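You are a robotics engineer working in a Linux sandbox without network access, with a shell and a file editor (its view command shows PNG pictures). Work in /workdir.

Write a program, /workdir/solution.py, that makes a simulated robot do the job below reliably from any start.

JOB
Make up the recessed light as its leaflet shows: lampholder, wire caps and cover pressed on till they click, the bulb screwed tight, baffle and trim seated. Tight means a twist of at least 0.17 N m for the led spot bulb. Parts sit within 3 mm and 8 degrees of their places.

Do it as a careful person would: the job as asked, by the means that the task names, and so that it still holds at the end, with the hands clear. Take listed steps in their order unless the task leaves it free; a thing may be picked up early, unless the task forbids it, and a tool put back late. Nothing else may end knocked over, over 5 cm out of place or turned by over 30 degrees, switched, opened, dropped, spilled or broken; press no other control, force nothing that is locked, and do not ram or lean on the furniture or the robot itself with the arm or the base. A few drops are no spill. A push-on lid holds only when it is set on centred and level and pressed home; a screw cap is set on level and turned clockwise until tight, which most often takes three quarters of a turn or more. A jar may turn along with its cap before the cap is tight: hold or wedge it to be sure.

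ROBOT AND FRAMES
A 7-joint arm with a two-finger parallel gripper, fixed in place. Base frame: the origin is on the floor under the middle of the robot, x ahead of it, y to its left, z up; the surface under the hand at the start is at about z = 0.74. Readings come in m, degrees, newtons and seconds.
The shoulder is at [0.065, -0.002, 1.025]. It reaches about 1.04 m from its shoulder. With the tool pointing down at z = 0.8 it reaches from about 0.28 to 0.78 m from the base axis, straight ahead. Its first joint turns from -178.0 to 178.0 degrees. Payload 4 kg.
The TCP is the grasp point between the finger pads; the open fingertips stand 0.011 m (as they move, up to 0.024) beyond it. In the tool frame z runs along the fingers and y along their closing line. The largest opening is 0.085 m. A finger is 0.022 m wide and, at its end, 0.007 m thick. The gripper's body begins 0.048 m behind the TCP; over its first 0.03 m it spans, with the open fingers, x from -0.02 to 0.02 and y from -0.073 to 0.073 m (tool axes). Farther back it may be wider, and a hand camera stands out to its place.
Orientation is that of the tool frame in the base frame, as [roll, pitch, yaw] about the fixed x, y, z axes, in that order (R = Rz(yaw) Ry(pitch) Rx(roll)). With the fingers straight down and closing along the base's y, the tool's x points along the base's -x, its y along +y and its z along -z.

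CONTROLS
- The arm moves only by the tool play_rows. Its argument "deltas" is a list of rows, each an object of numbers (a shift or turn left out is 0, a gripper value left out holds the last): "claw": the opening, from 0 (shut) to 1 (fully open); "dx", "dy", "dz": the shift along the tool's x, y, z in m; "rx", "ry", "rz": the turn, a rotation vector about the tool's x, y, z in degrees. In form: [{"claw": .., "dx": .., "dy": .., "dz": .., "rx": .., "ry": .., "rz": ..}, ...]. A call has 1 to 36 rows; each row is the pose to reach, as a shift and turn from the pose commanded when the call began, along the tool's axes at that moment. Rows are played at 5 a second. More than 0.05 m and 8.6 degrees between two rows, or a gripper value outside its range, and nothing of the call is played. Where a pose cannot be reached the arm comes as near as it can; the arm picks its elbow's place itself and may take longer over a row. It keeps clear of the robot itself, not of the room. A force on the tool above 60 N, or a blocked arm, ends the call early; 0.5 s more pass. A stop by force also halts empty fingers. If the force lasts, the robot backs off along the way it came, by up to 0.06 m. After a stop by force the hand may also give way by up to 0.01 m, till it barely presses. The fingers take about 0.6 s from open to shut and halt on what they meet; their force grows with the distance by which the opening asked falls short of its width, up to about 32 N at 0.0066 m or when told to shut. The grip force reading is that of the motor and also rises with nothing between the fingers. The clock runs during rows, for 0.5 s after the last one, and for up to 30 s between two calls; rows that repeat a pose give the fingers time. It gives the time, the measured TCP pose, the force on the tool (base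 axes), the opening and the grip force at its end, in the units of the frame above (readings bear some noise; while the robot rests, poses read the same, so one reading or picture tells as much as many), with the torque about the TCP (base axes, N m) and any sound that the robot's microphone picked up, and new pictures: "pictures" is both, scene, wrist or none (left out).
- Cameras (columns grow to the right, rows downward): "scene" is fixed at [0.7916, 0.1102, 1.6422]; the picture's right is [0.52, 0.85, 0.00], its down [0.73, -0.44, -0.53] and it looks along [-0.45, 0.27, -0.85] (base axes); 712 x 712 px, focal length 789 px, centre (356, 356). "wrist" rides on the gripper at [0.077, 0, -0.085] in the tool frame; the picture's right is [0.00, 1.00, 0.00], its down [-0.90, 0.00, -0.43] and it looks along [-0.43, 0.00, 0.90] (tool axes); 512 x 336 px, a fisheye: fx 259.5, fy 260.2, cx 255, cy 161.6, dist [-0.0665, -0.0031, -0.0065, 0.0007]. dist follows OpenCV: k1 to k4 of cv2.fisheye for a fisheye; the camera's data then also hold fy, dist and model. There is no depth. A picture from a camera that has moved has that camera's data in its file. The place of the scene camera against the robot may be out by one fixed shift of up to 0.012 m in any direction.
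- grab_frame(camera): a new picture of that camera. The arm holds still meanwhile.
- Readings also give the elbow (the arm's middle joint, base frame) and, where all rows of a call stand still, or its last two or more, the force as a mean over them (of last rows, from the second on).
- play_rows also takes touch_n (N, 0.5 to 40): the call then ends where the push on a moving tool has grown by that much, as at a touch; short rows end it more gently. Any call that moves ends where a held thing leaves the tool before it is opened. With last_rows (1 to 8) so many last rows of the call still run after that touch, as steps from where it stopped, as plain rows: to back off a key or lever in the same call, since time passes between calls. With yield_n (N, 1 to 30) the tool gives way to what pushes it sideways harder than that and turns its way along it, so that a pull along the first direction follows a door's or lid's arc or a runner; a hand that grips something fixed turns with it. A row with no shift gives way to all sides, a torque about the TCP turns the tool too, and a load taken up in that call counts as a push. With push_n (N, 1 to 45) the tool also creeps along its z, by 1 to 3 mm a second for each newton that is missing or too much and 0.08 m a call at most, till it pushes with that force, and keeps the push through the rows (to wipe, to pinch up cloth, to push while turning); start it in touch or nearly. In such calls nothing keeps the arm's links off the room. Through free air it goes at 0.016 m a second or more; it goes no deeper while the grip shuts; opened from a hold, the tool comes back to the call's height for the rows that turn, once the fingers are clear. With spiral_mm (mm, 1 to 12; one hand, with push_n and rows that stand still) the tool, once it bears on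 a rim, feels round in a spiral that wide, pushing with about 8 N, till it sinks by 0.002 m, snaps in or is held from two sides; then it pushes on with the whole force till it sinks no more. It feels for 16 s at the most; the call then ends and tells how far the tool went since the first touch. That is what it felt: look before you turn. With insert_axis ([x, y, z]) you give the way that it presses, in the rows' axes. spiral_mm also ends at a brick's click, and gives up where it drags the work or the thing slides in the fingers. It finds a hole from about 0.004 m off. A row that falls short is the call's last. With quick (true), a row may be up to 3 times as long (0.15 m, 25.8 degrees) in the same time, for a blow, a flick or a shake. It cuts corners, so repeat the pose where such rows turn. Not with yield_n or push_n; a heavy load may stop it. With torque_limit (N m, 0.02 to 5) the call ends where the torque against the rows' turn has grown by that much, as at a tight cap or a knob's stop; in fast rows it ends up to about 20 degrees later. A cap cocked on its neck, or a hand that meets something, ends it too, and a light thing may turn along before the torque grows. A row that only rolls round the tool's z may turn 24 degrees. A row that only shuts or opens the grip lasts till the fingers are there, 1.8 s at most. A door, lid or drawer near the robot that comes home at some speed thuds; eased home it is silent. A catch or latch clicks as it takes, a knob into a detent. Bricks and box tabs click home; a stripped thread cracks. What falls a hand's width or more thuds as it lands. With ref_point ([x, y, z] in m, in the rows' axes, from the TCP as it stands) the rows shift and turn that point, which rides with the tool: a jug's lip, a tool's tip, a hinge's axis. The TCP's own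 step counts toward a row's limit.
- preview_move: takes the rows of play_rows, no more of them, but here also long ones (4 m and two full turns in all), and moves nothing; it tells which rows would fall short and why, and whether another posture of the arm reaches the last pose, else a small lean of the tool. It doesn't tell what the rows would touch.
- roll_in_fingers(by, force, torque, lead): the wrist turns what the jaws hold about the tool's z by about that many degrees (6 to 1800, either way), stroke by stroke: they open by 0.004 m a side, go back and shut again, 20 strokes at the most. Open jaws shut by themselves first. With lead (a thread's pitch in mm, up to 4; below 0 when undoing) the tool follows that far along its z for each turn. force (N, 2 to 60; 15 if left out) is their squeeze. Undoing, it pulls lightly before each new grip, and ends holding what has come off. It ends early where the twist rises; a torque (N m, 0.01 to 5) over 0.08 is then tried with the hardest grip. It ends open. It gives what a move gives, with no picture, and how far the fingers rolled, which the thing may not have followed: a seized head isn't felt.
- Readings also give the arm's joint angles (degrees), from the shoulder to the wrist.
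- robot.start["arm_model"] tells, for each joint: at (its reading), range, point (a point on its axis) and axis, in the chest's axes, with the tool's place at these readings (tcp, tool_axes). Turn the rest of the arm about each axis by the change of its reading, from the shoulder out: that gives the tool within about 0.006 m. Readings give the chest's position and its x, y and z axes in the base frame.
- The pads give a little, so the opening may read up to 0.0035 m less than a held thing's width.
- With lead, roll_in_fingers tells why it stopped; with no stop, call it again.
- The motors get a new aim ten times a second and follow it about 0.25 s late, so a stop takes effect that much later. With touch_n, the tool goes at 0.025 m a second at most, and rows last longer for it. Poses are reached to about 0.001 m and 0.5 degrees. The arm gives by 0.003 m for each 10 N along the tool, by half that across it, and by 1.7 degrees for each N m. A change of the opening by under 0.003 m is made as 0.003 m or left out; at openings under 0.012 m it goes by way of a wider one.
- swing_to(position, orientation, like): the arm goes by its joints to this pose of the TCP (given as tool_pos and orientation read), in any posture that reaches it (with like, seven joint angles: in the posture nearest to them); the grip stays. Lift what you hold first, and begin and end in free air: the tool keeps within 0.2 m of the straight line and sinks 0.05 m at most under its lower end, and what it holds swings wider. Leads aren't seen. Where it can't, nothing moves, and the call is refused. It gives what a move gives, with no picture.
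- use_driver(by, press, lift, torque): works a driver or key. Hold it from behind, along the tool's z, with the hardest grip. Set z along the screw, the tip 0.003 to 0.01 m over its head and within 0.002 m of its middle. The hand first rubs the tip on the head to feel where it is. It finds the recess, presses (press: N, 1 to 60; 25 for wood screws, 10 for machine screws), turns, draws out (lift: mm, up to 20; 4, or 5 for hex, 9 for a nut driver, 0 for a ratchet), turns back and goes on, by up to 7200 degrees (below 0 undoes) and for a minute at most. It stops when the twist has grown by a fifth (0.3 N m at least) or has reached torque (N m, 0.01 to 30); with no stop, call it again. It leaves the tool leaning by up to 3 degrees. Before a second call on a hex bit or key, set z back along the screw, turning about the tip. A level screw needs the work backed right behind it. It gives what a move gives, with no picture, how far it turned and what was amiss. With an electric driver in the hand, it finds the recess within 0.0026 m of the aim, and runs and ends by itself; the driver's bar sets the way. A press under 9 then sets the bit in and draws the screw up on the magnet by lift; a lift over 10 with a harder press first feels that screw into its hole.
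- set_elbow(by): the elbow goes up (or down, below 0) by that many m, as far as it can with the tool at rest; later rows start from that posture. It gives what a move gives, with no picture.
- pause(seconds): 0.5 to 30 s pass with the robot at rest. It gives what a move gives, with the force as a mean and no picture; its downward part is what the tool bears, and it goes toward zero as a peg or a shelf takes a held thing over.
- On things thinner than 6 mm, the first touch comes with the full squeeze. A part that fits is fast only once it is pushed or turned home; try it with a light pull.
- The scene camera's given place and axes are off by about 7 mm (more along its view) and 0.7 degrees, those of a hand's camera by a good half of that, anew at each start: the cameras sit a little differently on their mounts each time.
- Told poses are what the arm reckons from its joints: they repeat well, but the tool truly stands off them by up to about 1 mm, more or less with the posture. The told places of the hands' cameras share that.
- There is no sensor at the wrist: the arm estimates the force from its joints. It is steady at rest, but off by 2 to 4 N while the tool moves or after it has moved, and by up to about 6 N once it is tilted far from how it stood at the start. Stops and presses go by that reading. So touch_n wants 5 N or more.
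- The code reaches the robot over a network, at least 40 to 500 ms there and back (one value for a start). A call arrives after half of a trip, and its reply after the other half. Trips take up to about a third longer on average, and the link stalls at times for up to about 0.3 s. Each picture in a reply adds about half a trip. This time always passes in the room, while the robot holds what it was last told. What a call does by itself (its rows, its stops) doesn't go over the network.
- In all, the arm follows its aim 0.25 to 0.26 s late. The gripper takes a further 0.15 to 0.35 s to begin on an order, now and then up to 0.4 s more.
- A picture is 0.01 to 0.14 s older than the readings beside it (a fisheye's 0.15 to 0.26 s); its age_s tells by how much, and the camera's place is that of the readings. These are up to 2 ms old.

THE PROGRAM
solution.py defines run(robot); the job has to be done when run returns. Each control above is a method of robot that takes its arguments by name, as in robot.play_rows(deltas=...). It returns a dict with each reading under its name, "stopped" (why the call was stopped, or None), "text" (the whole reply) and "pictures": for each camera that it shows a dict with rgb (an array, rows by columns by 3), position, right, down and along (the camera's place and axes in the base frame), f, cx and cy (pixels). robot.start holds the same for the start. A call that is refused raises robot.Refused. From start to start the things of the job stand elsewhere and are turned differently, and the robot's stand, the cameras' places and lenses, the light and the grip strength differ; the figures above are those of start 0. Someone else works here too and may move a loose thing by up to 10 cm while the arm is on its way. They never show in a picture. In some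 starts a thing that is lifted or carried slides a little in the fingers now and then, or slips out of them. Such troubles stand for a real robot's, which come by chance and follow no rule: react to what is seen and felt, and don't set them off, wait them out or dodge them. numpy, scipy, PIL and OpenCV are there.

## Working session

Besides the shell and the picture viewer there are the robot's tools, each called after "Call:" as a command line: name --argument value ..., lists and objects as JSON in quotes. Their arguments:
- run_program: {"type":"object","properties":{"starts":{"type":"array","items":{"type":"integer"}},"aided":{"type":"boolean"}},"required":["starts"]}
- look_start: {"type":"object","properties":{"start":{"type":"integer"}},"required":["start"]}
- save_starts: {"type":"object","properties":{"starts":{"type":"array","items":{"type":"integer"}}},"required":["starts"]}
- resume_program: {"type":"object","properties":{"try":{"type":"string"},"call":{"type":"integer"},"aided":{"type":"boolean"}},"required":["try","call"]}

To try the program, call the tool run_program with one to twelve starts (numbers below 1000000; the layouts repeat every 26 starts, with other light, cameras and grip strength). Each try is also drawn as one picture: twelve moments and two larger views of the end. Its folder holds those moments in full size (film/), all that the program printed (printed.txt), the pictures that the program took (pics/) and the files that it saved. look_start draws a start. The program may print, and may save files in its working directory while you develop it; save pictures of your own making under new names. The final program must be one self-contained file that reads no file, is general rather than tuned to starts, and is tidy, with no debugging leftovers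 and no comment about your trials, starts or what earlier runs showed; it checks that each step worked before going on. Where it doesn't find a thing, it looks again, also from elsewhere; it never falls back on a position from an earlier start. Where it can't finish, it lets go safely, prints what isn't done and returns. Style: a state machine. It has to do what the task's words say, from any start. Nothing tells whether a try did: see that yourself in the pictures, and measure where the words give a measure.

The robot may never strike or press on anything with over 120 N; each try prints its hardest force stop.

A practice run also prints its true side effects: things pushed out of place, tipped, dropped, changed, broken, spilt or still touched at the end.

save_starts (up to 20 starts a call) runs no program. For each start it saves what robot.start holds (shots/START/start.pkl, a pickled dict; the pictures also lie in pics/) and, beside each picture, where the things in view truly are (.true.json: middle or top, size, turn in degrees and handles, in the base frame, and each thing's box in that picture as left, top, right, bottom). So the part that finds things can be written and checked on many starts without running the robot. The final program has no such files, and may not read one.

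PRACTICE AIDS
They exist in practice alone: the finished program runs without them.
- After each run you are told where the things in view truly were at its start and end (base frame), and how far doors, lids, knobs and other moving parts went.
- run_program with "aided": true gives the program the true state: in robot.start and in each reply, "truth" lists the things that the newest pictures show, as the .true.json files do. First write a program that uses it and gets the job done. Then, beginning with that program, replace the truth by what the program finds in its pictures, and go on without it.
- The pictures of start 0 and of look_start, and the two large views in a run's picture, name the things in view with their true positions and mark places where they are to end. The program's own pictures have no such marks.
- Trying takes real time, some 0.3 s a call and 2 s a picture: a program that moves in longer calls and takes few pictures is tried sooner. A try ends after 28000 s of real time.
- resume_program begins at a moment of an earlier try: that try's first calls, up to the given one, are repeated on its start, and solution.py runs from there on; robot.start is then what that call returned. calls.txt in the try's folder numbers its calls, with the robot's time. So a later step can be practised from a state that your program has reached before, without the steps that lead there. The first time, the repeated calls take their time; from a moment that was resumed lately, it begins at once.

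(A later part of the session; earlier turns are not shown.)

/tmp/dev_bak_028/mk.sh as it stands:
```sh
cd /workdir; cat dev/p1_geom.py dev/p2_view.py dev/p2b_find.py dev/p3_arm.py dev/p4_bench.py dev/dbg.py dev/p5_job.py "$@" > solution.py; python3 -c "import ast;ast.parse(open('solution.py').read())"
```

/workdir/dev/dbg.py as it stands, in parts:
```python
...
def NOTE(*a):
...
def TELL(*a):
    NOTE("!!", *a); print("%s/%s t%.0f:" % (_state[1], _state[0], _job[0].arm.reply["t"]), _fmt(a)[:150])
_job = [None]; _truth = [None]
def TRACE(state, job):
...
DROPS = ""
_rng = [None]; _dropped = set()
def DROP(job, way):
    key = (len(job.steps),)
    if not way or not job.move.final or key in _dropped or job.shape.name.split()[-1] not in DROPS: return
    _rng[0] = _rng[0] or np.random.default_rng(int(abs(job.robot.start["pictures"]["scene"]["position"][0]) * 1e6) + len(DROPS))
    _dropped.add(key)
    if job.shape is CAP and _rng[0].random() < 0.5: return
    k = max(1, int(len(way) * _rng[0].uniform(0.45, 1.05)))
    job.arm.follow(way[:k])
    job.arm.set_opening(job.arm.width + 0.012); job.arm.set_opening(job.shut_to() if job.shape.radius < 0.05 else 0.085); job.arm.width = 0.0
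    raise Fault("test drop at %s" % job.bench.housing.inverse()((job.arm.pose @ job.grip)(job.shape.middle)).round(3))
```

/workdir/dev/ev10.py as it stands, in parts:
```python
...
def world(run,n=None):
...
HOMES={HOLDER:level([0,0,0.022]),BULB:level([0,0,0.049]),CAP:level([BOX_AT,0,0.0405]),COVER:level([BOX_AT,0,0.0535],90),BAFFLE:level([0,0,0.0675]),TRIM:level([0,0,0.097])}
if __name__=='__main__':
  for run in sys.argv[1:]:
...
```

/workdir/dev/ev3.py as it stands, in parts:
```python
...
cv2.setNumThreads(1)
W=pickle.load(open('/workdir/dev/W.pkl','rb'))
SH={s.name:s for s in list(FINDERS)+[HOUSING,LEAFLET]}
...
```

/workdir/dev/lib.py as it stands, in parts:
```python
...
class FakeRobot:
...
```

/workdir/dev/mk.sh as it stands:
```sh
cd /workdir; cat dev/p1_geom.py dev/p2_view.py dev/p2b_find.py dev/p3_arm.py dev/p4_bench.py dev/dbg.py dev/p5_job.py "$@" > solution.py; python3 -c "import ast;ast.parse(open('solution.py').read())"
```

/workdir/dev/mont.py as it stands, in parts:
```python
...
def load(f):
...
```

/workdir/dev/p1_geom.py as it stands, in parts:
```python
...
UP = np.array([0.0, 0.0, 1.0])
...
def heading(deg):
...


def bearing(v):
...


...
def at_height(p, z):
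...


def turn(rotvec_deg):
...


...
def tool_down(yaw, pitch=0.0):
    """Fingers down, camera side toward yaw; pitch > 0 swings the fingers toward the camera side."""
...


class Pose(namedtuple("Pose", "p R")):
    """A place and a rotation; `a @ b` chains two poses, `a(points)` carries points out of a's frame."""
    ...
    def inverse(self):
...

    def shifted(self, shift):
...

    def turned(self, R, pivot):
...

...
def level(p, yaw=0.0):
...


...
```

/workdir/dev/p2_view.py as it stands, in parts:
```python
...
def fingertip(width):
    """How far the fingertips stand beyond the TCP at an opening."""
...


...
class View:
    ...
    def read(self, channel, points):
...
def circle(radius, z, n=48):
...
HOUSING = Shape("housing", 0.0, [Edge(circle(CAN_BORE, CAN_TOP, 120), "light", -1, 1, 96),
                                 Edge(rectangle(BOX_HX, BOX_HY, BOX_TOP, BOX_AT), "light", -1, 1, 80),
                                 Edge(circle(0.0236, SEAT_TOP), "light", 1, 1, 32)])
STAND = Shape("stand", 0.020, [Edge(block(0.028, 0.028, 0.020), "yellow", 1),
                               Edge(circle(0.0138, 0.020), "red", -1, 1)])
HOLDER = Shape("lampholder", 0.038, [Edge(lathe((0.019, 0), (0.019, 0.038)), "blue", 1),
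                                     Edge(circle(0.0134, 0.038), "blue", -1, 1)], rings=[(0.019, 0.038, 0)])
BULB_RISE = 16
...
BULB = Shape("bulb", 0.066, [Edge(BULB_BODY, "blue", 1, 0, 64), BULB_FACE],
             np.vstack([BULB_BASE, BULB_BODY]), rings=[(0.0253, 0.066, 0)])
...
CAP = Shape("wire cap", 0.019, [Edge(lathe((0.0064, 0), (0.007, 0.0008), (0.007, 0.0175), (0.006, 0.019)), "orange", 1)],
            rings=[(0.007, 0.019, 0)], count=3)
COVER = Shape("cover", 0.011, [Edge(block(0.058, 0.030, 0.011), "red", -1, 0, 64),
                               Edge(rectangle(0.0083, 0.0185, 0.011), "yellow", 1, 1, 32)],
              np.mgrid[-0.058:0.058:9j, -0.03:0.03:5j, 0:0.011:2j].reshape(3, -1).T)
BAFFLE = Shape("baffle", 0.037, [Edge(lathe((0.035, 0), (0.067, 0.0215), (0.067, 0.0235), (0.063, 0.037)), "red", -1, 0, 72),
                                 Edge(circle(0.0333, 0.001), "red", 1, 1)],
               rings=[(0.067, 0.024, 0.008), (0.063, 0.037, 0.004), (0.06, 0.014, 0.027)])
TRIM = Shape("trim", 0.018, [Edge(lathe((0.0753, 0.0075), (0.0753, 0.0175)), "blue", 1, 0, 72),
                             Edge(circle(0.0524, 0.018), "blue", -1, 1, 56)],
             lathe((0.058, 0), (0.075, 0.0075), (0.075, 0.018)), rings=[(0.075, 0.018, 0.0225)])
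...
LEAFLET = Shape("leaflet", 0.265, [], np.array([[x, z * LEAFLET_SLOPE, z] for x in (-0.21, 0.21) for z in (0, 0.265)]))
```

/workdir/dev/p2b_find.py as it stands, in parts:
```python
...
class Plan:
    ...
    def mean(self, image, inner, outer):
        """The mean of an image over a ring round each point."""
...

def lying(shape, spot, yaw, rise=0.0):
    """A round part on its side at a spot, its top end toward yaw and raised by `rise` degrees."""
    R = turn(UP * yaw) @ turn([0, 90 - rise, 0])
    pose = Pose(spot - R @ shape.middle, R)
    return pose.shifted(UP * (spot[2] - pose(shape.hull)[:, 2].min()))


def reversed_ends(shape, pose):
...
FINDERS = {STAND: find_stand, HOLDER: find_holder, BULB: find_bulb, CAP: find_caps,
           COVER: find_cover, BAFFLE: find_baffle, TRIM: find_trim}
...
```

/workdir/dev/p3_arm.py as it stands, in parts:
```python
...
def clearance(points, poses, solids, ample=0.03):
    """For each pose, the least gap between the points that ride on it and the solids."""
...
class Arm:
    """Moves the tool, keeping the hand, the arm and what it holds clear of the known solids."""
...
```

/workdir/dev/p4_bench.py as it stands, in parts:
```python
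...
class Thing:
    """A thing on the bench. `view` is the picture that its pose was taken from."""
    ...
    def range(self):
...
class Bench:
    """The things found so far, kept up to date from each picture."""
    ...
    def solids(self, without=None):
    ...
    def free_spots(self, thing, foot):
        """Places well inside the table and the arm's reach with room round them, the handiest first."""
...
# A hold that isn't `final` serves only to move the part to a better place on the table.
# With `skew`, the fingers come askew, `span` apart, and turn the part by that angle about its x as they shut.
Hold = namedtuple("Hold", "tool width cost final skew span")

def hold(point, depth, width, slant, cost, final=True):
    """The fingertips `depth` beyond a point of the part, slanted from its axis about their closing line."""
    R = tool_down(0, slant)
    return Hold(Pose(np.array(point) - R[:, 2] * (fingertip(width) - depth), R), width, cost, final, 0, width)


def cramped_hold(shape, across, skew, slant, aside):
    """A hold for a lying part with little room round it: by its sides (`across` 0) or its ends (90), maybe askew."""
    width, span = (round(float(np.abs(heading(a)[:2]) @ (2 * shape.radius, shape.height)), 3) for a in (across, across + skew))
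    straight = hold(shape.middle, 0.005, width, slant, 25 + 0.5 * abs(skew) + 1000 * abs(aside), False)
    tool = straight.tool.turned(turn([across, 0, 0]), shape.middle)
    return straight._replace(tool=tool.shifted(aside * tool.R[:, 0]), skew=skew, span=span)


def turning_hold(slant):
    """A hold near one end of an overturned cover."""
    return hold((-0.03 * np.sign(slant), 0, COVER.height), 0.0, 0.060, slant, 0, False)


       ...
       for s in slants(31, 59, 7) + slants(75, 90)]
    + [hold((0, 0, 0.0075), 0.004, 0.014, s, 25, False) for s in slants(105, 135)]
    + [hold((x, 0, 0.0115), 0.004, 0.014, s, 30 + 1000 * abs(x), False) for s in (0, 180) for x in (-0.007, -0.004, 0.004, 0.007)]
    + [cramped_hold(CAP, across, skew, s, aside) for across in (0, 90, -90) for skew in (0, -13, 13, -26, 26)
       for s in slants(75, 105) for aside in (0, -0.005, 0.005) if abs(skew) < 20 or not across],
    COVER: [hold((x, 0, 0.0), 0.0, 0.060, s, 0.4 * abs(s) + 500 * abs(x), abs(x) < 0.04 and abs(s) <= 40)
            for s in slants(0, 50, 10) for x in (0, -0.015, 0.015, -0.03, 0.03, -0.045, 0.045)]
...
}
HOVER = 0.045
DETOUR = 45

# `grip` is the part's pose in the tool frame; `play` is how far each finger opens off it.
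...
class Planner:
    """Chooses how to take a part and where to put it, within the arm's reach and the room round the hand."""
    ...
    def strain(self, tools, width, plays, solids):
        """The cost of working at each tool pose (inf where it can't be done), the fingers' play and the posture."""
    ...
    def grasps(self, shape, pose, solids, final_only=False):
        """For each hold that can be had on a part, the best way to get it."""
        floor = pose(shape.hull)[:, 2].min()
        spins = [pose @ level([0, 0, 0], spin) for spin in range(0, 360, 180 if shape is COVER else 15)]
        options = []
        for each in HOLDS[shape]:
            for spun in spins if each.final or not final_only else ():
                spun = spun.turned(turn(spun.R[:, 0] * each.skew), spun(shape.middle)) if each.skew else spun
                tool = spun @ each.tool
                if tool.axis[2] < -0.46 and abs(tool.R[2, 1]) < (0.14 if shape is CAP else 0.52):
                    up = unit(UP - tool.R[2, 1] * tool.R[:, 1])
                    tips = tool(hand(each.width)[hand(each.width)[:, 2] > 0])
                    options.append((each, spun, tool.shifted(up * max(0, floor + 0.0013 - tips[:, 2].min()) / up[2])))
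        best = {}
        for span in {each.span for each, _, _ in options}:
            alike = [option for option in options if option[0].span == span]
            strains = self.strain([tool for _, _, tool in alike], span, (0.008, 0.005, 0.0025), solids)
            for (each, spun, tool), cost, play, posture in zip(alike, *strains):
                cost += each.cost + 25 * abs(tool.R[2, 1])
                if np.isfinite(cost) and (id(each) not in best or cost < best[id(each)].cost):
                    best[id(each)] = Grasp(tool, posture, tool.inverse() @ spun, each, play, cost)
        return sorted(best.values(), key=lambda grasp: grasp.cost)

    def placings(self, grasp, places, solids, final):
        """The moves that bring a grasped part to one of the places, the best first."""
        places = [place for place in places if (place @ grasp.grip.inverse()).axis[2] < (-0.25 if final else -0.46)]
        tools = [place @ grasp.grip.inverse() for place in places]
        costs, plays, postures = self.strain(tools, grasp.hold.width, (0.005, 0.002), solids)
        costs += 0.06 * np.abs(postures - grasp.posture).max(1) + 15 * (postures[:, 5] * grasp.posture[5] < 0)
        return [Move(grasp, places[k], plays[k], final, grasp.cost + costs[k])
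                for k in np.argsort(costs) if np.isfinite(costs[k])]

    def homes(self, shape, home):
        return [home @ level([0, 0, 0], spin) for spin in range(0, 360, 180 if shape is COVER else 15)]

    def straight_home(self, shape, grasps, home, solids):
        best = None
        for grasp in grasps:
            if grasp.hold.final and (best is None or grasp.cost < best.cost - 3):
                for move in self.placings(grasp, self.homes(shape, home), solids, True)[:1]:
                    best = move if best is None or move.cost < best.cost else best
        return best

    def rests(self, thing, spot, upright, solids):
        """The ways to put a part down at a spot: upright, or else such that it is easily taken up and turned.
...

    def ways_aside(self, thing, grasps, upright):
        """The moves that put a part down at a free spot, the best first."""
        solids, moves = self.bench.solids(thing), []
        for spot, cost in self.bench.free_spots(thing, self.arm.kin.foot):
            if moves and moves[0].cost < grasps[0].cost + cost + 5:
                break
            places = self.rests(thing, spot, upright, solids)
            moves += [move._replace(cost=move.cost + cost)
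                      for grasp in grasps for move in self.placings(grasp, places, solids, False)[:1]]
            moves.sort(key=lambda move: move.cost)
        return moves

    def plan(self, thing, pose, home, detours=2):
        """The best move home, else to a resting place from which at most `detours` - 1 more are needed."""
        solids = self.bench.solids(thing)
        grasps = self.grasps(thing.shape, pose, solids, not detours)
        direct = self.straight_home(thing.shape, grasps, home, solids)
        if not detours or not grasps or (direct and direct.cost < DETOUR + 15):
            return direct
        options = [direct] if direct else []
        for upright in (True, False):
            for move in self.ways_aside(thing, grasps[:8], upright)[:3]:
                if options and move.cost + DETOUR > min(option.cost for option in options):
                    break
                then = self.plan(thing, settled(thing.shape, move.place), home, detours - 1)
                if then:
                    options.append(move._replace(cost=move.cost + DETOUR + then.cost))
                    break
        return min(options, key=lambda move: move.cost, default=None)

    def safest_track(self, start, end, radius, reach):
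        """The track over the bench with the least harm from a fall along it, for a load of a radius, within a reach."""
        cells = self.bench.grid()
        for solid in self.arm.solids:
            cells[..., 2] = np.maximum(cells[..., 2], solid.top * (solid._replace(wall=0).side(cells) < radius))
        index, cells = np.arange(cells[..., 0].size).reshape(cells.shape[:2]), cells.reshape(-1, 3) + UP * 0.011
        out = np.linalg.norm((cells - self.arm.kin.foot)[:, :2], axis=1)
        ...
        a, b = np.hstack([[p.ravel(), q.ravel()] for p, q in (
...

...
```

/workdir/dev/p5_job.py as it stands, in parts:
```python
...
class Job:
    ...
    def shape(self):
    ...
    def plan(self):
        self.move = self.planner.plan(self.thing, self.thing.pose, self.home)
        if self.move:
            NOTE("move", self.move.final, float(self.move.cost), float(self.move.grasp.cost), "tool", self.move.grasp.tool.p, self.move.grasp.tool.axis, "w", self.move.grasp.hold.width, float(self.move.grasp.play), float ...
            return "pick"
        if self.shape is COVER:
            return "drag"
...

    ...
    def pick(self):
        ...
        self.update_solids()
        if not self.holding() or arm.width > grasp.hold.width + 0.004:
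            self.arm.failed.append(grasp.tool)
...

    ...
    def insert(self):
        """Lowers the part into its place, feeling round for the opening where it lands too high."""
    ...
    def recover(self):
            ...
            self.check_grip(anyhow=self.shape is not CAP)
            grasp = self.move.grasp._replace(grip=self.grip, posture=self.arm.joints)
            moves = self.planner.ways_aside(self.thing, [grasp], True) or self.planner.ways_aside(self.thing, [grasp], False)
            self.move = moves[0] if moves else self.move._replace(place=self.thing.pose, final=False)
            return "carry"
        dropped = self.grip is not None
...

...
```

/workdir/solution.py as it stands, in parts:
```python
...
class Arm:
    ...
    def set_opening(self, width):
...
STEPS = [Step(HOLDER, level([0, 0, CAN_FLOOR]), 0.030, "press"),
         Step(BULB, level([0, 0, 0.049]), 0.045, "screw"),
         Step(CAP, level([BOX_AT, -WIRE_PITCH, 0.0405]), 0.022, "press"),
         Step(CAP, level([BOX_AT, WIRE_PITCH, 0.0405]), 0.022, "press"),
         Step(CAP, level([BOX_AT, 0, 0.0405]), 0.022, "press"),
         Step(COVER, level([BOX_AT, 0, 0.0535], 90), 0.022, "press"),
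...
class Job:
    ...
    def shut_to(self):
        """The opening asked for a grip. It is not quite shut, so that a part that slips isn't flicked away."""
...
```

```bash
cd /workdir && cp -r dev dev_bak_037 && python3 - <<'EOF'
import re
f='dev/p4_bench.py'; s=open(f).read()
def rep(a,b,n=1):
    global s
    assert s.count(a)==n,(a,s.count(a)); s=s.replace(a,b)
rep('''# With `skew`, the fingers come askew, `span` apart, and turn the part by that angle about its x as they shut.
Hold = namedtuple("Hold", "tool width cost final skew span")''','''# `span` is how wide the part lies between the fingers before they shut.
Hold = namedtuple("Hold", "tool width cost final span")''')
rep("width, cost, final, 0, width)","width, cost, final, width)")
s=s[:s.index('def cramped_hold')]+s[s.index('def turning_hold'):]
rep('''    + [hold((0, 0, 0.0075), 0.004, 0.014, s, 25, False) for s in slants(105, 135)]
    + [hold((x, 0, 0.0115), 0.004, 0.014, s, 30 + 1000 * abs(x), False) for s in (0, 180) for x in (-0.007, -0.004, 0.004, 0.007)]
    + [cramped_hold(CAP, across, skew, s, aside) for across in (0, 90, -90) for skew in (0, -13, 13, -26, 26)
       for s in slants(75, 105) for aside in (0, -0.005, 0.005) if abs(skew) < 20 or not across],
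''','''    + [hold((0, 0, 0.0075), 0.004, 0.014, s, 25, False) for s in slants(105, 135)],
''')
rep('''                spun = spun.turned(turn(spun.R[:, 0] * each.skew), spun(shape.middle)) if each.skew else spun
''','')
rep('''/ up[2])))
        best = {}
''','''/ up[2])))
        return self.rated(options, solids)

    def pinches(self, shape, pose, solids):
        """Ways to pinch a part across however it lies, askew, shallow or off centre if need be."""
        middle, hull, core = pose(shape.middle), pose(shape.hull), pose(shape.edges[0].points)
        floor, top = hull[:, 2].min() + 0.0013, hull[:, 2].max()
        friction_cone = circle(0.36, 1.0, 12)[:, [0, 2, 1]]
        offsets = np.array(list(product(np.linspace(-1, 1, 7) * (0.003 + 0.7 * shape.radius), np.linspace(0, 0.85, 6))))
        options = []
        for yaw, slant in product(bearing(self.bench.housing.R[:, 0]) + np.arange(0, 360, 5), slants(0, 45)):
            R = tool_down(yaw, slant)
            across = (hull - middle) @ R[:, 1]
            span = np.ceil(np.ptp(across) * 500) / 500
            tips = (at_height(middle, floor + 0.011 * abs(R[2, 0])) + R[:, 1] * (across.min() + across.max()) / 2
                    + offsets @ [heading(yaw), UP * (top - floor)])
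            good = np.full(len(tips), span < 0.074)
            for side in (1, -1):
                rim = core[np.argmax(core @ R @ friction_cone.T * side, axis=0)]
                face = (np.vstack([rim + k * (rim.mean(0) - rim) for k in (0.1, 0.4, 0.7, 1)]) - tips[:, None]) @ R
                good &= ((np.abs(face[..., 0]) < 0.007) & (face[..., 2] < -0.0045) & (face[..., 2] > -0.03)).any(1)
            for tip in tips[good]:
                tool = Pose(tip - R[:, 2] * fingertip(span), R)
                off_centre = np.linalg.norm(tip - 0.006 * R[:, 2] - core.mean(0)) / shape.radius
                cost = 20 * off_centre + 0.3 * abs(slant) + 1000 * (span - LEAST_WIDTH[shape])
                options.append((Hold(pose.inverse() @ tool, LEAST_WIDTH[shape], cost, False, span), pose, tool))
        return self.rated(options, solids)

    def rated(self, options, solids):
        """The grasps that can be had of the options (hold, part's pose, tool's pose): one for each hold, the best first."""
        best = {}
''')
rep('HOVER = 0.045\n','LEAST_WIDTH = {HOLDER: 0.038, BULB: 0.050, CAP: 0.014, COVER: 0.060}\nHOVER = 0.045\n')
rep("self.strain(tools, grasp.hold.width, (0.005, 0.002), solids)","self.strain(tools, grasp.hold.span, (0.005, 0.002), solids)")
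open(f,'w').write(s)
EOF
cat > /tmp/d3.py <<'EOF'
import sys; sys.path.insert(0,'/workdir/dev')
from ev10 import *
for run in sys.argv[1:]:
    run,*n=run.split(':')
    d,H,B,th,a,pl=world(run,*map(int,n)); Hi=H.inverse(); t0=time.process_time()
    g=pl.pinches(th.shape,th.pose,B.solids(th))
    print(run,th.shape.name,len(g),'t %.1f'%(time.process_time()-t0))
    for x in g[:2]: print('   cost %.0f own %.0f span %.3f play %.4f'%(x.cost,x.hold.cost,x.hold.span,x.play),'tip-mid',Hi.R@(x.tool([0,0,fingertip(x.hold.span)])-th.middle)*1000,'axis',Hi.R@x.tool.axis,'close',Hi.R@x.tool.R[:,1])
EOF
ls runs/036_start22 | tail -3; python3 /tmp/d3.py 037_start100 037_start101 037_start110 036_start10 036_start21 036_start1 036_start15; grep -n -B3 "no way" runs/036_start22/log.txt | head -8 | cut -c1-200
```

```text
v062_bulb_examine.pkl
v063_bulb_examine.pkl
v064_bulb_examine.pkl
037_start100 lampholder 1755 t 11.2
   cost 3 own 3 span 0.040 play 0.0080 tip-mid [ 0.     0.    -5.222] axis [ 0.  0. -1.] close [ 0.5   -0.866  0.   ]
   cost 3 own 3 span 0.040 play 0.0080 tip-mid [ 0.     0.    -5.222] axis [ 0.  0. -1.] close [-0.5    0.866  0.   ]
037_start101 wire cap 34 t 6.1
   cost 32 own 16 span 0.022 play 0.0080 tip-mid [ 0.3807  2.6101 -5.7   ] axis [ 0.  0. -1.] close [-0.9962  0.0872  0.    ]
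   cost 35 own 19 span 0.022 play 0.0080 tip-mid [ 0.3807  2.6101 -3.541 ] axis [ 0.  0. -1.] close [-0.9962  0.0872  0.    ]
037_start110 wire cap 75 t 4.3
   cost 35 own 25 span 0.024 play 0.0080 tip-mid [ 0.1003  5.2667 -5.7   ] axis [ 0.  0. -1.] close [ 1. -0.  0.]
   cost 35 own 25 span 0.024 play 0.0080 tip-mid [ 0.1003  5.2667 -5.7   ] axis [ 0.  0. -1.] close [-1. -0.  0.]
036_start10 lampholder 68 t 8.6
   cost 31 own 26 span 0.040 play 0.0080 tip-mid [-3.4925  4.1622 11.7307] axis [ 0.1664 -0.1983 -0.9659] close [-0.766  -0.6428  0.    ]
   cost 31 own 26 span 0.040 play 0.0080 tip-mid [-3.4925  4.1622 11.7307] axis [ 0.1664 -0.1983 -0.9659] close [0.766  0.6428 0.    ]
036_start21 lampholder 0 t 2.5
036_start1 bulb 46 t 4.2
   cost 35 own 9 span 0.052 play 0.0050 tip-mid [-20.0963   5.0167   7.0878] axis [ 0.  0. -1.] close [-0.2588 -0.9659  0.    ]
   cost 35 own 9 span 0.052 play 0.0050 tip-mid [-20.0963   5.0167   7.0878] axis [ 0.  0. -1.] close [0.2588 0.9659 0.    ]
036_start15 wire cap 102 t 6.7
   cost 32 own 23 span 0.014 play 0.0080 tip-mid [ 0.    -7.9   -5.191] axis [ 0.  0. -1.] close [ 1. -0.  0.]
   cost 32 own 15 span 0.014 play 0.0080 tip-mid [-0.     -5.2667 -5.191 ] axis [ 0.  0. -1.] close [ 1. -0.  0.]
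184-## pic v040_bulb_measure.pkl
185-## measured 0.8802 0.8854 sense  true-est [-0.6  0.8 -0.8] tilt 16/16.8 dyaw -29
186-==== bulb plan
187:## !! FAULT there is no way to take the bulb
--
208-## pic v045_bulb_measure.pkl
209-## measured 0.8750 0.8698 sense  true-est [-0.6  0.2 -0.8] tilt 16/16.5 dyaw -5
210-==== bulb plan
```

```bash
cd /workdir && python3 - <<'EOF'
f='dev/p4_bench.py'; s=open(f).read()
def rep(a,b,n=1):
    global s
    assert s.count(a)==n,(a,s.count(a)); s=s.replace(a,b)
a=s.index('    def ways_aside'); b=s.index('    def plan(self')
s=s[:a]+'''    def ways_aside(self, thing, grasps, manner):
        """The moves that put a part down at a free spot, "upright", "handy" or "as held", the best first."""
        solids, moves = self.bench.solids(thing), []
        for spot, cost in self.bench.free_spots(thing, self.arm.kin.foot) if grasps else ():
            if moves and moves[0].cost < grasps[0].cost + cost + 5:
                break
            if manner == "as held":
                held = grasps[0].tool @ grasps[0].grip
                places = [resting(thing.shape, spot, turn(UP * yaw) @ held.R) for yaw in range(0, 360, 20)]
            else:
                places = self.rests(thing, spot, manner == "upright", solids)
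            moves += [move._replace(cost=move.cost + cost)
                      for grasp in grasps for move in self.placings(grasp, places, solids, False)[:1]]
            moves.sort(key=lambda move: move.cost)
        return moves

'''+s[b:]
rep('''        for upright in (True, False):
            for move in self.ways_aside(thing, grasps[:8], upright)[:3]:''','''        for manner in ("upright", "handy"):
            for move in self.ways_aside(thing, grasps[:8], manner)[:3]:''')
rep('''    def safest_track(''','''    def rescue(self, thing):
        """A move that only takes a part out of a tight place, or None."""
        grasps = self.pinches(thing.shape, thing.pose, self.bench.solids(thing)) if thing.shape in LEAST_WIDTH else []
        return next(iter(self.ways_aside(thing, grasps[:4], "as held")), None)

    def safest_track(''')
open(f,'w').write(s)

f='dev/p2b_find.py'; s=open(f).read()
rep('''def lying(shape, spot, yaw, rise=0.0):
    """A round part on its side at a spot, its top end toward yaw and raised by `rise` degrees."""
    R = turn(UP * yaw) @ turn([0, 90 - rise, 0])
    pose = Pose(spot - R @ shape.middle, R)
    return pose.shifted(UP * (spot[2] - pose(shape.hull)[:, 2].min()))
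''','''def resting(shape, spot, R):
    """A part in an attitude, with its middle over a spot and its lowest point at the spot's height."""
    pose = Pose(spot - R @ shape.middle, R)
    return pose.shifted(UP * (spot[2] - pose(shape.hull)[:, 2].min()))


def lying(shape, spot, yaw, rise=0.0):
    """A part on its side at a spot, its top end toward yaw and raised by `rise` degrees."""
    return resting(shape, spot, turn(UP * yaw) @ turn([0, 90 - rise, 0]))
''')
open(f,'w').write(s)

f='dev/p5_job.py'; s=open(f).read()
rep('''        self.move = self.planner.plan(self.thing, self.thing.pose, self.home)
        if self.move:
''','''        self.move = self.planner.plan(self.thing, self.thing.pose, self.home)
        if self.move is None or self.move.grasp.cost > TIGHT:
            self.move = min(filter(None, (self.move, self.planner.rescue(self.thing))), key=lambda m: m.grasp.cost, default=None)
        if self.move:
''')
rep("arm.width > grasp.hold.width + 0.004","arm.width > grasp.hold.span + 0.004")
rep('''            grasp = self.move.grasp._replace(grip=self.grip, posture=self.arm.joints)
            moves = self.planner.ways_aside(self.thing, [grasp], True) or self.planner.ways_aside(self.thing, [grasp], False)
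            self.move = moves[0] if moves else self.move._replace(place=self.thing.pose, final=False)
''','''            grasp = self.move.grasp._replace(tool=self.arm.pose, grip=self.grip, posture=self.arm.joints)
            moves = (move for manner in ("upright", "handy", "as held") for move in self.planner.ways_aside(self.thing, [grasp], manner))
            self.move = next(moves, self.move._replace(place=self.thing.pose, final=False))
''')
open(f,'w').write(s)
f='dev/p4_bench.py'; s=open(f).read()
rep("DETOUR = 45\n","DETOUR, TIGHT = 45, 70\n")
open(f,'w').write(s)
EOF
cat > dev/mc.py <<'EOF'
# Monte Carlo: can a part that lies near the housing be taken?
import sys; sys.path.insert(0,'/workdir/dev')
from lib import *
from multiprocessing import Pool
cv2.setNumThreads(1)
W=pickle.load(open('/workdir/dev/W.pkl','rb'))
SH={s.name:s for s in list(FINDERS)+[HOUSING,LEAFLET]}
ORDER=[HOLDER,BULB,CAP,COVER,BAFFLE,TRIM]
HOMES={HOLDER:level([0,0,0.022]),BULB:level([0,0,0.039])}
def one(arg):
    name,k=arg; sh=SH[name]; rng=np.random.default_rng(k); i,things,marks=W[k%26]
    P={n:Pose(p,R) for n,p,R in things}; H=P['housing']
    B=Bench(H,P['leaflet']); B.table_marks+=marks
    B.things+=[Thing(SH[n],Pose(p,R)) for n,p,R in things if SH[n] in FINDERS and (SH[n] is STAND or ORDER.index(SH[n])>ORDER.index(sh))]
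    for s in HOMES:
        if ORDER.index(s)<ORDER.index(sh): t=Thing(s,H@HOMES[s]); t.fixed=True; B.things.append(t)
    a=Arm(FakeRobot(i)); pl=Planner(a,B); S=B.solids(); a.solids=S
    while True:
        spot=H([rng.uniform(-0.16,0.25),rng.uniform(-0.15,0.15),0]); yaw=rng.uniform(0,360); u=rng.random()
        if sh is COVER: pose=level(spot,yaw)
        elif u<0.75: pose=lying(sh,spot,yaw,BULB_RISE*(sh is BULB))
        elif u<0.88 and sh is not BULB: pose=level(spot,yaw)
        else: pose=reversed_ends(sh,level(spot,yaw))
        g=clearance(pose(sh.hull),[level([0,0,0])],[S[0]])[0]; g2=clearance(pose(sh.hull),[level([0,0,0])],S[1:])[0]
        if 0<g<0.012 and g2>0: break
    th=Thing(sh,pose); B.things.append(th); S=B.solids(th)
    g=pl.grasps(sh,pose,S); c=g[0].cost if g else np.inf; c2=np.nan
    if c>TIGHT:
        m=pl.rescue(th); c2=m.grasp.cost if m else np.inf
    Hi=H.inverse()
    return c,c2,'%s k%d at %s axis %s r%.2f leaf %.3f: %.0f %.0f'%(name,k,Hi(th.middle).round(3),(Hi.R@pose.axis).round(2),np.hypot(*(th.middle-a.kin.foot)[:2]),Hi(B.leaflet.p)[1],c,c2)
if __name__=='__main__':
  n=int(sys.argv[1])
  for name in sys.argv[2:]:
    R=Pool(2).map(one,[(name,k) for k in range(n)])
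    print(name,'plain',sum(r[0]<=TIGHT for r in R),'some',sum(np.isfinite(r[0]) or np.isfinite(r[1]) for r in R),'of',n)
    for r in R:
        if not(np.isfinite(r[0]) or np.isfinite(r[1])): print('  ',r[2])
EOF
OMP_NUM_THREADS=1 timeout 570 python3 dev/mc.py 52 "wire cap" lampholder bulb cover
```

```text
multiprocessing.pool.RemoteTraceback: 
"""
Traceback (most recent call last):
  File "/workdir/dev/mc.py", line 11, in one
    name,k=arg; sh=SH[name]; rng=np.random.default_rng(k); i,things,marks=W[k%26]
                                                                          ~^^^^^^
IndexError: list index out of range
"""

The above exception was the direct cause of the following exception:

Traceback (most recent call last):
  File "/workdir/dev/mc.py", line 35, in <module>
    R=Pool(2).map(one,[(name,k) for k in range(n)])
IndexError: list index out of range
```

```bash
cd /workdir && python3 - <<'EOF'
import pickle,glob,numpy as np
W=pickle.load(open('dev/W.pkl','rb')); print([w[0] for w in W])
out={}
for run in sorted(glob.glob('runs/0[23]*_start*')):
    st=int(run.split('start')[1]); fs=sorted(glob.glob(run+'/v*lampholder_pick.pkl'))
    if not fs: continue
    d=pickle.load(open(fs[0],'rb'))
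    if 'things' not in d: continue
    th=[(n,p,R) for n,p,R,_ in d['things']]
    if len(th)>=len(out.get(st%26,(0,[]))[1]) or len(th)>=11: out[st%26]=(st%26,th,[p for n,p,R in th if n!='leaflet'])
print({k:len(v[1]) for k,v in sorted(out.items())})
for w in W:
    if w[0] not in out or len(out[w[0]][1])<len(w[1]): out[w[0]]=w
print({k:len(v[1]) for k,v in sorted(out.items())})
pickle.dump([out[k] for k in sorted(out)],open('dev/W.pkl','wb'))
EOF
sed -i 's/W\[k%26\]/W[k%len(W)]/' dev/mc.py; OMP_NUM_THREADS=1 timeout 570 python3 dev/mc.py 52 "wire cap" lampholder bulb cover
```

```text
[0, 1, 2, 3, 4, 5, 6, 7, 8, 9, 10, 11, 12, 13, 14, 15, 16, 17, 18, 19, 21, 22, 23, 24, 25]
{0: 11, 1: 11, 2: 11, 3: 11, 4: 11, 5: 11, 6: 11, 7: 11, 8: 11, 9: 11, 10: 11, 11: 11, 12: 11, 13: 11, 14: 11, 15: 11, 16: 11, 17: 11, 18: 11, 19: 11, 20: 11, 21: 11, 22: 11, 23: 11, 24: 11, 25: 11}
{0: 11, 1: 11, 2: 11, 3: 11, 4: 11, 5: 11, 6: 11, 7: 11, 8: 11, 9: 11, 10: 11, 11: 11, 12: 11, 13: 11, 14: 11, 15: 11, 16: 11, 17: 11, 18: 11, 19: 11, 20: 11, 21: 11, 22: 11, 23: 11, 24: 11, 25: 11}
wire cap plain 7 some 50 of 52
   wire cap k3 at [-0.108 -0.061  0.009] axis [0. 0. 1.] r0.62 leaf 0.211: inf inf
   wire cap k28 at [0.175 0.023 0.009] axis [0. 0. 1.] r0.60 leaf 0.225: inf inf
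lampholder plain 38 some 52 of 52
bulb plain 44 some 52 of 52
cover plain 44 some 45 of 52
   cover k5 at [0.037 0.138 0.005] axis [0. 0. 1.] r0.72 leaf 0.197: inf inf
   cover k10 at [0.014 0.137 0.005] axis [0. 0. 1.] r0.77 leaf 0.211: inf inf
   cover k22 at [ 0.013 -0.119  0.005] axis [0. 0. 1.] r0.46 leaf 0.225: inf inf
   cover k25 at [0.132 0.128 0.005] axis [0. 0. 1.] r0.66 leaf 0.204: inf inf
   cover k38 at [-0.017 -0.119  0.005] axis [0. 0. 1.] r0.47 leaf 0.204: inf inf
   cover k45 at [0.025 0.119 0.005] axis [0. 0. 1.] r0.65 leaf 0.197: inf inf
   cover k47 at [0.15  0.136 0.005] axis [0. 0. 1.] r0.77 leaf 0.183: inf inf
```

```bash
cd /workdir && python3 - <<'EOF'
f='dev/dbg.py'; s=open(f).read()
s=s.replace('''    NOTE("!!", *a); print(''','''    NOTE("!!", *a)
    if not DROPS: print(''')
s=s.replace('''    job.arm.set_opening(job.arm.width + 0.012); job.arm.set_opening(job.shut_to() if job.shape.radius < 0.05 else 0.085); job.arm.width = 0.0''','''    job.arm.set_opening(job.arm.width + (0.012 if job.shape.radius < 0.07 and job.shape is not BAFFLE else 0.02)); job.arm.width = 0.0''')
s=s.replace("if job.shape is CAP and _rng[0].random() < 0.5: return\n    ","")
open(f,'w').write(s)
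EOF
cat > dev/only.sh <<'EOF'
# only.sh "steps" "drops"
echo "STEPS[:] = [STEPS[k] for k in ($1,)]; DROPS = '$2'" > /tmp/only.py; sh /workdir/dev/mk.sh /tmp/only.py
EOF
sh dev/only.sh 6 baffle; tail -12 dev/dbg.py; tail -3 solution.py
```

```text
DROPS = ""
_rng = [None]; _dropped = set()
def DROP(job, way):
    key = (len(job.steps),)
    if not way or not job.move.final or key in _dropped or job.shape.name.split()[-1] not in DROPS: return
    _rng[0] = _rng[0] or np.random.default_rng(int(abs(job.robot.start["pictures"]["scene"]["position"][0]) * 1e6) + len(DROPS))
    _dropped.add(key)
    k = max(1, int(len(way) * _rng[0].uniform(0.45, 1.05)))
    job.arm.follow(way[:k])
    job.arm.set_opening(job.arm.width + (0.012 if job.shape.radius < 0.07 and job.shape is not BAFFLE else 0.02)); job.arm.width = 0.0
    raise Fault("test drop at %s" % job.bench.housing.inverse()((job.arm.pose @ job.grip)(job.shape.middle)).round(3))
def run(robot):
    Job(robot).run()
STEPS[:] = [STEPS[k] for k in (6,)]; DROPS = 'baffle'
```

Call:
run_program --starts '[112,113,114,115,116,117,118,119,120,121]' --aided true

```text
start 112: the program ran to its end; ended at 188 s after 73 calls; force stops 0; side effects: none; picture: runs/038_start112/film.png
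truly, at the start (base frame, m): light baffle middle [0.079, 0.568, 0.758], turned -114.0 degrees; light trim ring middle [0.215, 0.732, 0.749], turned -59.0 degrees; porcelain lampholder middle [0.543, 0.211, 0.759], turned 155.0 degrees; led spot bulb middle [0.287, 0.383, 0.76], turned -72.0 degrees; push-on wire cap middle [0.527, 0.447, 0.747], turned -155.0 degrees; push-on wire cap middle [0.351, 0.265, 0.747], turned -160.0 degrees; push-on wire cap middle [0.409, 0.258, 0.747], turned 174.0 degrees; splice cover middle [0.488, 0.337, 0.745], turned -2.0 degrees
truly, at the end (base frame, m): light baffle middle [0.339, 0.538, 0.826], turned -84.0 degrees; light trim ring middle [0.215, 0.732, 0.749], turned -59.0 degrees; porcelain lampholder middle [0.543, 0.211, 0.759], turned 155.0 degrees; led spot bulb middle [0.287, 0.383, 0.76], turned -72.0 degrees; push-on wire cap middle [0.527, 0.447, 0.747], turned -155.0 degrees; push-on wire cap middle [0.351, 0.265, 0.747], turned -160.0 degrees; push-on wire cap middle [0.409, 0.258, 0.747], turned 174.0 degrees; splice cover middle [0.488, 0.337, 0.745], turned -2.0 degrees; recessed light leaflet middle [0.53, 0.762, 0.873], turned -49.0 degrees
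The light is made up.

start 113: the program ran to its end; ended at 164 s after 76 calls; force stops 0; side effects: none; picture: runs/038_start113/film.png
truly, at the start (base frame, m): light baffle middle [0.081, 0.595, 0.758], turned 157.0 degrees; light trim ring middle [0.232, 0.762, 0.749], turned -43.0 degrees; porcelain lampholder middle [0.552, 0.228, 0.759], turned -16.0 degrees; led spot bulb middle [0.187, 0.513, 0.76], turned 121.0 degrees; push-on wire cap middle [0.266, 0.348, 0.747], turned -165.0 degrees; push-on wire cap middle [0.539, 0.461, 0.747], turned 28.0 degrees; splice cover middle [0.425, 0.282, 0.745], turned 143.0 degrees
truly, at the end (base frame, m): light baffle middle [0.34, 0.537, 0.826], turned 137.0 degrees; light trim ring middle [0.232, 0.762, 0.749], turned -43.0 degrees; porcelain lampholder middle [0.552, 0.228, 0.759], turned -16.0 degrees; led spot bulb middle [0.18, 0.509, 0.76], turned 171.0 degrees; push-on wire cap middle [0.266, 0.348, 0.747], turned -165.0 degrees; push-on wire cap middle [0.539, 0.461, 0.747], turned 28.0 degrees; push-on wire cap middle [0.465, 0.542, 0.747], turned -43.0 degrees; splice cover middle [0.425, 0.282, 0.745], turned 143.0 degrees; recessed light leaflet middle [0.608, 0.711, 0.873], turned -52.0 degrees
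The light is made up.

start 114: the program ran to its end; ended at 483 s after 215 calls; force stops 0; side effects: none; picture: runs/038_start114/film.png
truly, at the start (base frame, m): light baffle middle [0.264, 0.516, 0.758], turned -14.0 degrees; light trim ring middle [0.314, 0.727, 0.749], turned -134.0 degrees; porcelain lampholder middle [0.419, 0.331, 0.759], turned -101.0 degrees; led spot bulb middle [0.529, 0.288, 0.76], turned 84.0 degrees; push-on wire cap middle [0.563, 0.117, 0.747], turned -155.0 degrees; push-on wire cap middle [0.373, 0.415, 0.747], turned 75.0 degrees; push-on wire cap middle [0.578, 0.236, 0.747], turned 149.0 degrees; splice cover middle [0.629, 0.348, 0.745], turned 15.0 degrees
truly, at the end (base frame, m): light baffle middle [0.42, 0.498, 0.836], turned -45.0 degrees; light trim ring middle [0.314, 0.727, 0.749], turned -134.0 degrees; porcelain lampholder middle [0.419, 0.331, 0.759], turned -101.0 degrees; led spot bulb middle [0.529, 0.288, 0.76], turned 84.0 degrees; push-on wire cap middle [0.563, 0.117, 0.747], turned -155.0 degrees; push-on wire cap middle [0.373, 0.415, 0.747], turned 75.0 degrees; push-on wire cap middle [0.578, 0.236, 0.747], turned 149.0 degrees; splice cover middle [0.629, 0.348, 0.745], turned 15.0 degrees; recessed light leaflet middle [0.64, 0.741, 0.873], turned -44.0 degrees
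Not done: baffle - the baffle was not found

start 115: the program ran to its end; ended at 167 s after 75 calls; force stops 0; side effects: none; picture: runs/038_start115/film.png
truly, at the start (base frame, m): light baffle middle [0.188, 0.464, 0.758], turned 10.0 degrees; light trim ring middle [0.291, 0.681, 0.749], turned -41.0 degrees; porcelain lampholder middle [0.621, 0.36, 0.759], turned 60.0 degrees; led spot bulb middle [0.423, 0.191, 0.76], turned 128.0 degrees; push-on wire cap middle [0.566, 0.498, 0.747], turned 40.0 degrees; push-on wire cap middle [0.47, 0.611, 0.747], turned 111.0 degrees; push-on wire cap middle [0.423, 0.271, 0.747], turned -64.0 degrees; splice cover middle [0.734, 0.287, 0.745], turned -42.0 degrees
truly, at the end (base frame, m): light baffle middle [0.411, 0.466, 0.826], turned 64.0 degrees; light trim ring middle [0.291, 0.681, 0.749], turned -41.0 degrees; porcelain lampholder middle [0.621, 0.36, 0.759], turned 60.0 degrees; led spot bulb middle [0.423, 0.191, 0.76], turned 128.0 degrees; push-on wire cap middle [0.566, 0.498, 0.747], turned 40.0 degrees; push-on wire cap middle [0.47, 0.611, 0.747], turned 111.0 degrees; push-on wire cap middle [0.423, 0.271, 0.747], turned -64.0 degrees; splice cover middle [0.734, 0.287, 0.745], turned -42.0 degrees; recessed light leaflet middle [0.576, 0.705, 0.873], turned -47.0 degrees
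The light is made up.

start 116: the program ran to its end; ended at 179 s after 74 calls; force stops 0; side effects: none; picture: runs/038_start116/film.png
truly, at the start (base frame, m): light baffle middle [0.177, 0.56, 0.758], turned 68.0 degrees; light trim ring middle [0.309, 0.705, 0.749], turned 46.0 degrees; porcelain lampholder middle [0.526, 0.071, 0.759], turned -79.0 degrees; led spot bulb middle [0.371, 0.358, 0.76], turned 129.0 degrees; push-on wire cap middle [0.563, 0.444, 0.747], turned 109.0 degrees; push-on wire cap middle [0.396, 0.281, 0.747], turned 33.0 degrees; push-on wire cap middle [0.679, 0.18, 0.747], turned 78.0 degrees; splice cover middle [0.748, 0.39, 0.745], turned 9.0 degrees
truly, at the end (base frame, m): light baffle middle [0.411, 0.467, 0.826], turned 83.0 degrees; light trim ring middle [0.309, 0.708, 0.749], turned 45.0 degrees; porcelain lampholder middle [0.526, 0.071, 0.759], turned -79.0 degrees; led spot bulb middle [0.371, 0.358, 0.76], turned 129.0 degrees; push-on wire cap middle [0.563, 0.444, 0.747], turned 109.0 degrees; push-on wire cap middle [0.396, 0.281, 0.747], turned 33.0 degrees; push-on wire cap middle [0.679, 0.18, 0.747], turned 78.0 degrees; splice cover middle [0.748, 0.39, 0.745], turned 9.0 degrees; recessed light leaflet middle [0.61, 0.684, 0.873], turned -43.0 degrees
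The light is made up.

start 117: the program ran to its end; ended at 149 s after 77 calls; force stops 0; side effects: none; picture: runs/038_start117/film.png
truly, at the start (base frame, m): light baffle middle [0.072, 0.656, 0.758], turned -165.0 degrees; light trim ring middle [0.235, 0.804, 0.749], turned -162.0 degrees; porcelain lampholder middle [0.213, 0.589, 0.759], turned 153.0 degrees; led spot bulb middle [0.237, 0.469, 0.76], turned 14.0 degrees; push-on wire cap middle [0.43, 0.252, 0.747], turned -159.0 degrees; push-on wire cap middle [0.521, 0.47, 0.747], turned 29.0 degrees; push-on wire cap middle [0.331, 0.483, 0.747], turned 18.0 degrees; splice cover middle [0.458, 0.379, 0.745], turned -76.0 degrees
truly, at the end (base frame, m): light baffle middle [0.339, 0.609, 0.826], turned -170.0 degrees; light trim ring middle [0.235, 0.804, 0.749], turned -162.0 degrees; porcelain lampholder middle [0.213, 0.589, 0.759], turned 153.0 degrees; led spot bulb middle [0.237, 0.469, 0.76], turned 14.0 degrees; push-on wire cap middle [0.43, 0.252, 0.747], turned -159.0 degrees; push-on wire cap middle [0.521, 0.47, 0.747], turned 29.0 degrees; push-on wire cap middle [0.331, 0.483, 0.747], turned 18.0 degrees; splice cover middle [0.458, 0.379, 0.745], turned -76.0 degrees; recessed light leaflet middle [0.646, 0.749, 0.873], turned -47.0 degrees
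The light is made up.

start 118: the program ran to its end; ended at 196 s after 87 calls; force stops 0; side effects: none; picture: runs/038_start118/film.png
truly, at the start (base frame, m): light baffle middle [0.071, 0.52, 0.758], turned -9.0 degrees; light trim ring middle [0.202, 0.666, 0.749], turned -131.0 degrees; porcelain lampholder middle [0.186, 0.446, 0.759], turned 57.0 degrees; led spot bulb middle [0.256, 0.332, 0.76], turned -112.0 degrees; push-on wire cap middle [0.601, 0.386, 0.747], turned -4.0 degrees; push-on wire cap middle [0.468, 0.473, 0.747], turned -168.0 degrees; push-on wire cap middle [0.449, 0.124, 0.747], turned -5.0 degrees; splice cover middle [0.452, 0.33, 0.745], turned -100.0 degrees
truly, at the end (base frame, m): light baffle middle [0.304, 0.503, 0.826], turned -63.0 degrees; light trim ring middle [0.202, 0.666, 0.749], turned -131.0 degrees; porcelain lampholder middle [0.186, 0.446, 0.759], turned 57.0 degrees; led spot bulb middle [0.256, 0.332, 0.76], turned -112.0 degrees; push-on wire cap middle [0.601, 0.386, 0.747], turned -4.0 degrees; push-on wire cap middle [0.468, 0.473, 0.747], turned -168.0 degrees; push-on wire cap middle [0.449, 0.124, 0.747], turned -5.0 degrees; splice cover middle [0.452, 0.33, 0.745], turned -100.0 degrees; recessed light leaflet middle [0.543, 0.655, 0.873], turned -40.0 degrees
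The light is made up.

start 119: the program ran to its end; ended at 175 s after 74 calls; force stops 0; side effects: none; picture: runs/038_start119/film.png
truly, at the start (base frame, m): light baffle middle [0.422, 0.153, 0.758], turned 59.0 degrees; light trim ring middle [0.625, 0.143, 0.749], turned -14.0 degrees; porcelain lampholder middle [0.467, -0.288, 0.759], turned -174.0 degrees; led spot bulb middle [0.43, -0.114, 0.76], turned -101.0 degrees; push-on wire cap middle [0.67, -0.054, 0.747], turned 42.0 degrees; push-on wire cap middle [0.445, -0.48, 0.747], turned -103.0 degrees; push-on wire cap middle [0.587, -0.428, 0.747], turned -137.0 degrees; splice cover middle [0.57, -0.329, 0.745], turned 169.0 degrees
truly, at the end (base frame, m): light baffle middle [0.571, -0.111, 0.826], turned 5.0 degrees; light trim ring middle [0.625, 0.143, 0.749], turned -14.0 degrees; porcelain lampholder middle [0.467, -0.288, 0.759], turned -174.0 degrees; led spot bulb middle [0.43, -0.114, 0.76], turned -101.0 degrees; push-on wire cap middle [0.67, -0.054, 0.747], turned 42.0 degrees; push-on wire cap middle [0.445, -0.48, 0.747], turned -103.0 degrees; push-on wire cap middle [0.587, -0.428, 0.747], turned -137.0 degrees; splice cover middle [0.57, -0.329, 0.745], turned 169.0 degrees; recessed light leaflet middle [0.867, -0.04, 0.873], turned -91.0 degrees
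The light is made up.

start 120: the program ran to its end; ended at 142 s after 72 calls; force stops 0; side effects: none; picture: runs/038_start120/film.png
truly, at the start (base frame, m): light baffle middle [0.251, 0.439, 0.758], turned -95.0 degrees; light trim ring middle [0.348, 0.613, 0.749], turned -44.0 degrees; porcelain lampholder middle [0.341, 0.264, 0.759], turned -75.0 degrees; led spot bulb middle [0.495, 0.231, 0.76], turned -162.0 degrees; push-on wire cap middle [0.563, 0.074, 0.747], turned 53.0 degrees; push-on wire cap middle [0.485, 0.103, 0.747], turned 22.0 degrees; push-on wire cap middle [0.637, 0.434, 0.747], turned -157.0 degrees; splice cover middle [0.757, 0.241, 0.745], turned 159.0 degrees; recessed light leaflet middle [0.715, 0.579, 0.873], turned -47.0 degrees
truly, at the end (base frame, m): light baffle middle [0.446, 0.432, 0.826], turned -116.0 degrees; light trim ring middle [0.348, 0.613, 0.749], turned -44.0 degrees; porcelain lampholder middle [0.341, 0.264, 0.759], turned -75.0 degrees; led spot bulb middle [0.495, 0.231, 0.76], turned -162.0 degrees; push-on wire cap middle [0.563, 0.074, 0.747], turned 53.0 degrees; push-on wire cap middle [0.485, 0.103, 0.747], turned 22.0 degrees; push-on wire cap middle [0.637, 0.434, 0.747], turned -157.0 degrees; splice cover middle [0.757, 0.241, 0.745], turned 159.0 degrees; recessed light leaflet middle [0.715, 0.579, 0.873], turned -47.0 degrees
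The light is made up.

start 121: the program ran to its end; ended at 174 s after 75 calls; force stops 0; side effects: none; picture: runs/038_start121/film.png
truly, at the start (base frame, m): light baffle middle [0.14, 0.523, 0.758], turned -68.0 degrees; light trim ring middle [0.266, 0.661, 0.749], turned 142.0 degrees; porcelain lampholder middle [0.544, 0.464, 0.759], turned 39.0 degrees; led spot bulb middle [0.26, 0.35, 0.76], turned -126.0 degrees; push-on wire cap middle [0.343, 0.277, 0.747], turned -153.0 degrees; push-on wire cap middle [0.591, 0.357, 0.747], turned -109.0 degrees; push-on wire cap middle [0.366, 0.245, 0.747], turned -149.0 degrees; splice cover middle [0.614, 0.258, 0.745], turned -127.0 degrees
truly, at the end (base frame, m): light baffle middle [0.376, 0.432, 0.826], turned -131.0 degrees; light trim ring middle [0.265, 0.662, 0.749], turned 141.0 degrees; porcelain lampholder middle [0.544, 0.464, 0.759], turned 39.0 degrees; led spot bulb middle [0.26, 0.35, 0.76], turned -126.0 degrees; push-on wire cap middle [0.343, 0.277, 0.747], turned -153.0 degrees; push-on wire cap middle [0.591, 0.357, 0.747], turned -109.0 degrees; push-on wire cap middle [0.366, 0.245, 0.747], turned -149.0 degrees; splice cover middle [0.614, 0.258, 0.745], turned -127.0 degrees; recessed light leaflet middle [0.623, 0.605, 0.873], turned -42.0 degrees
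The light is made up.
```

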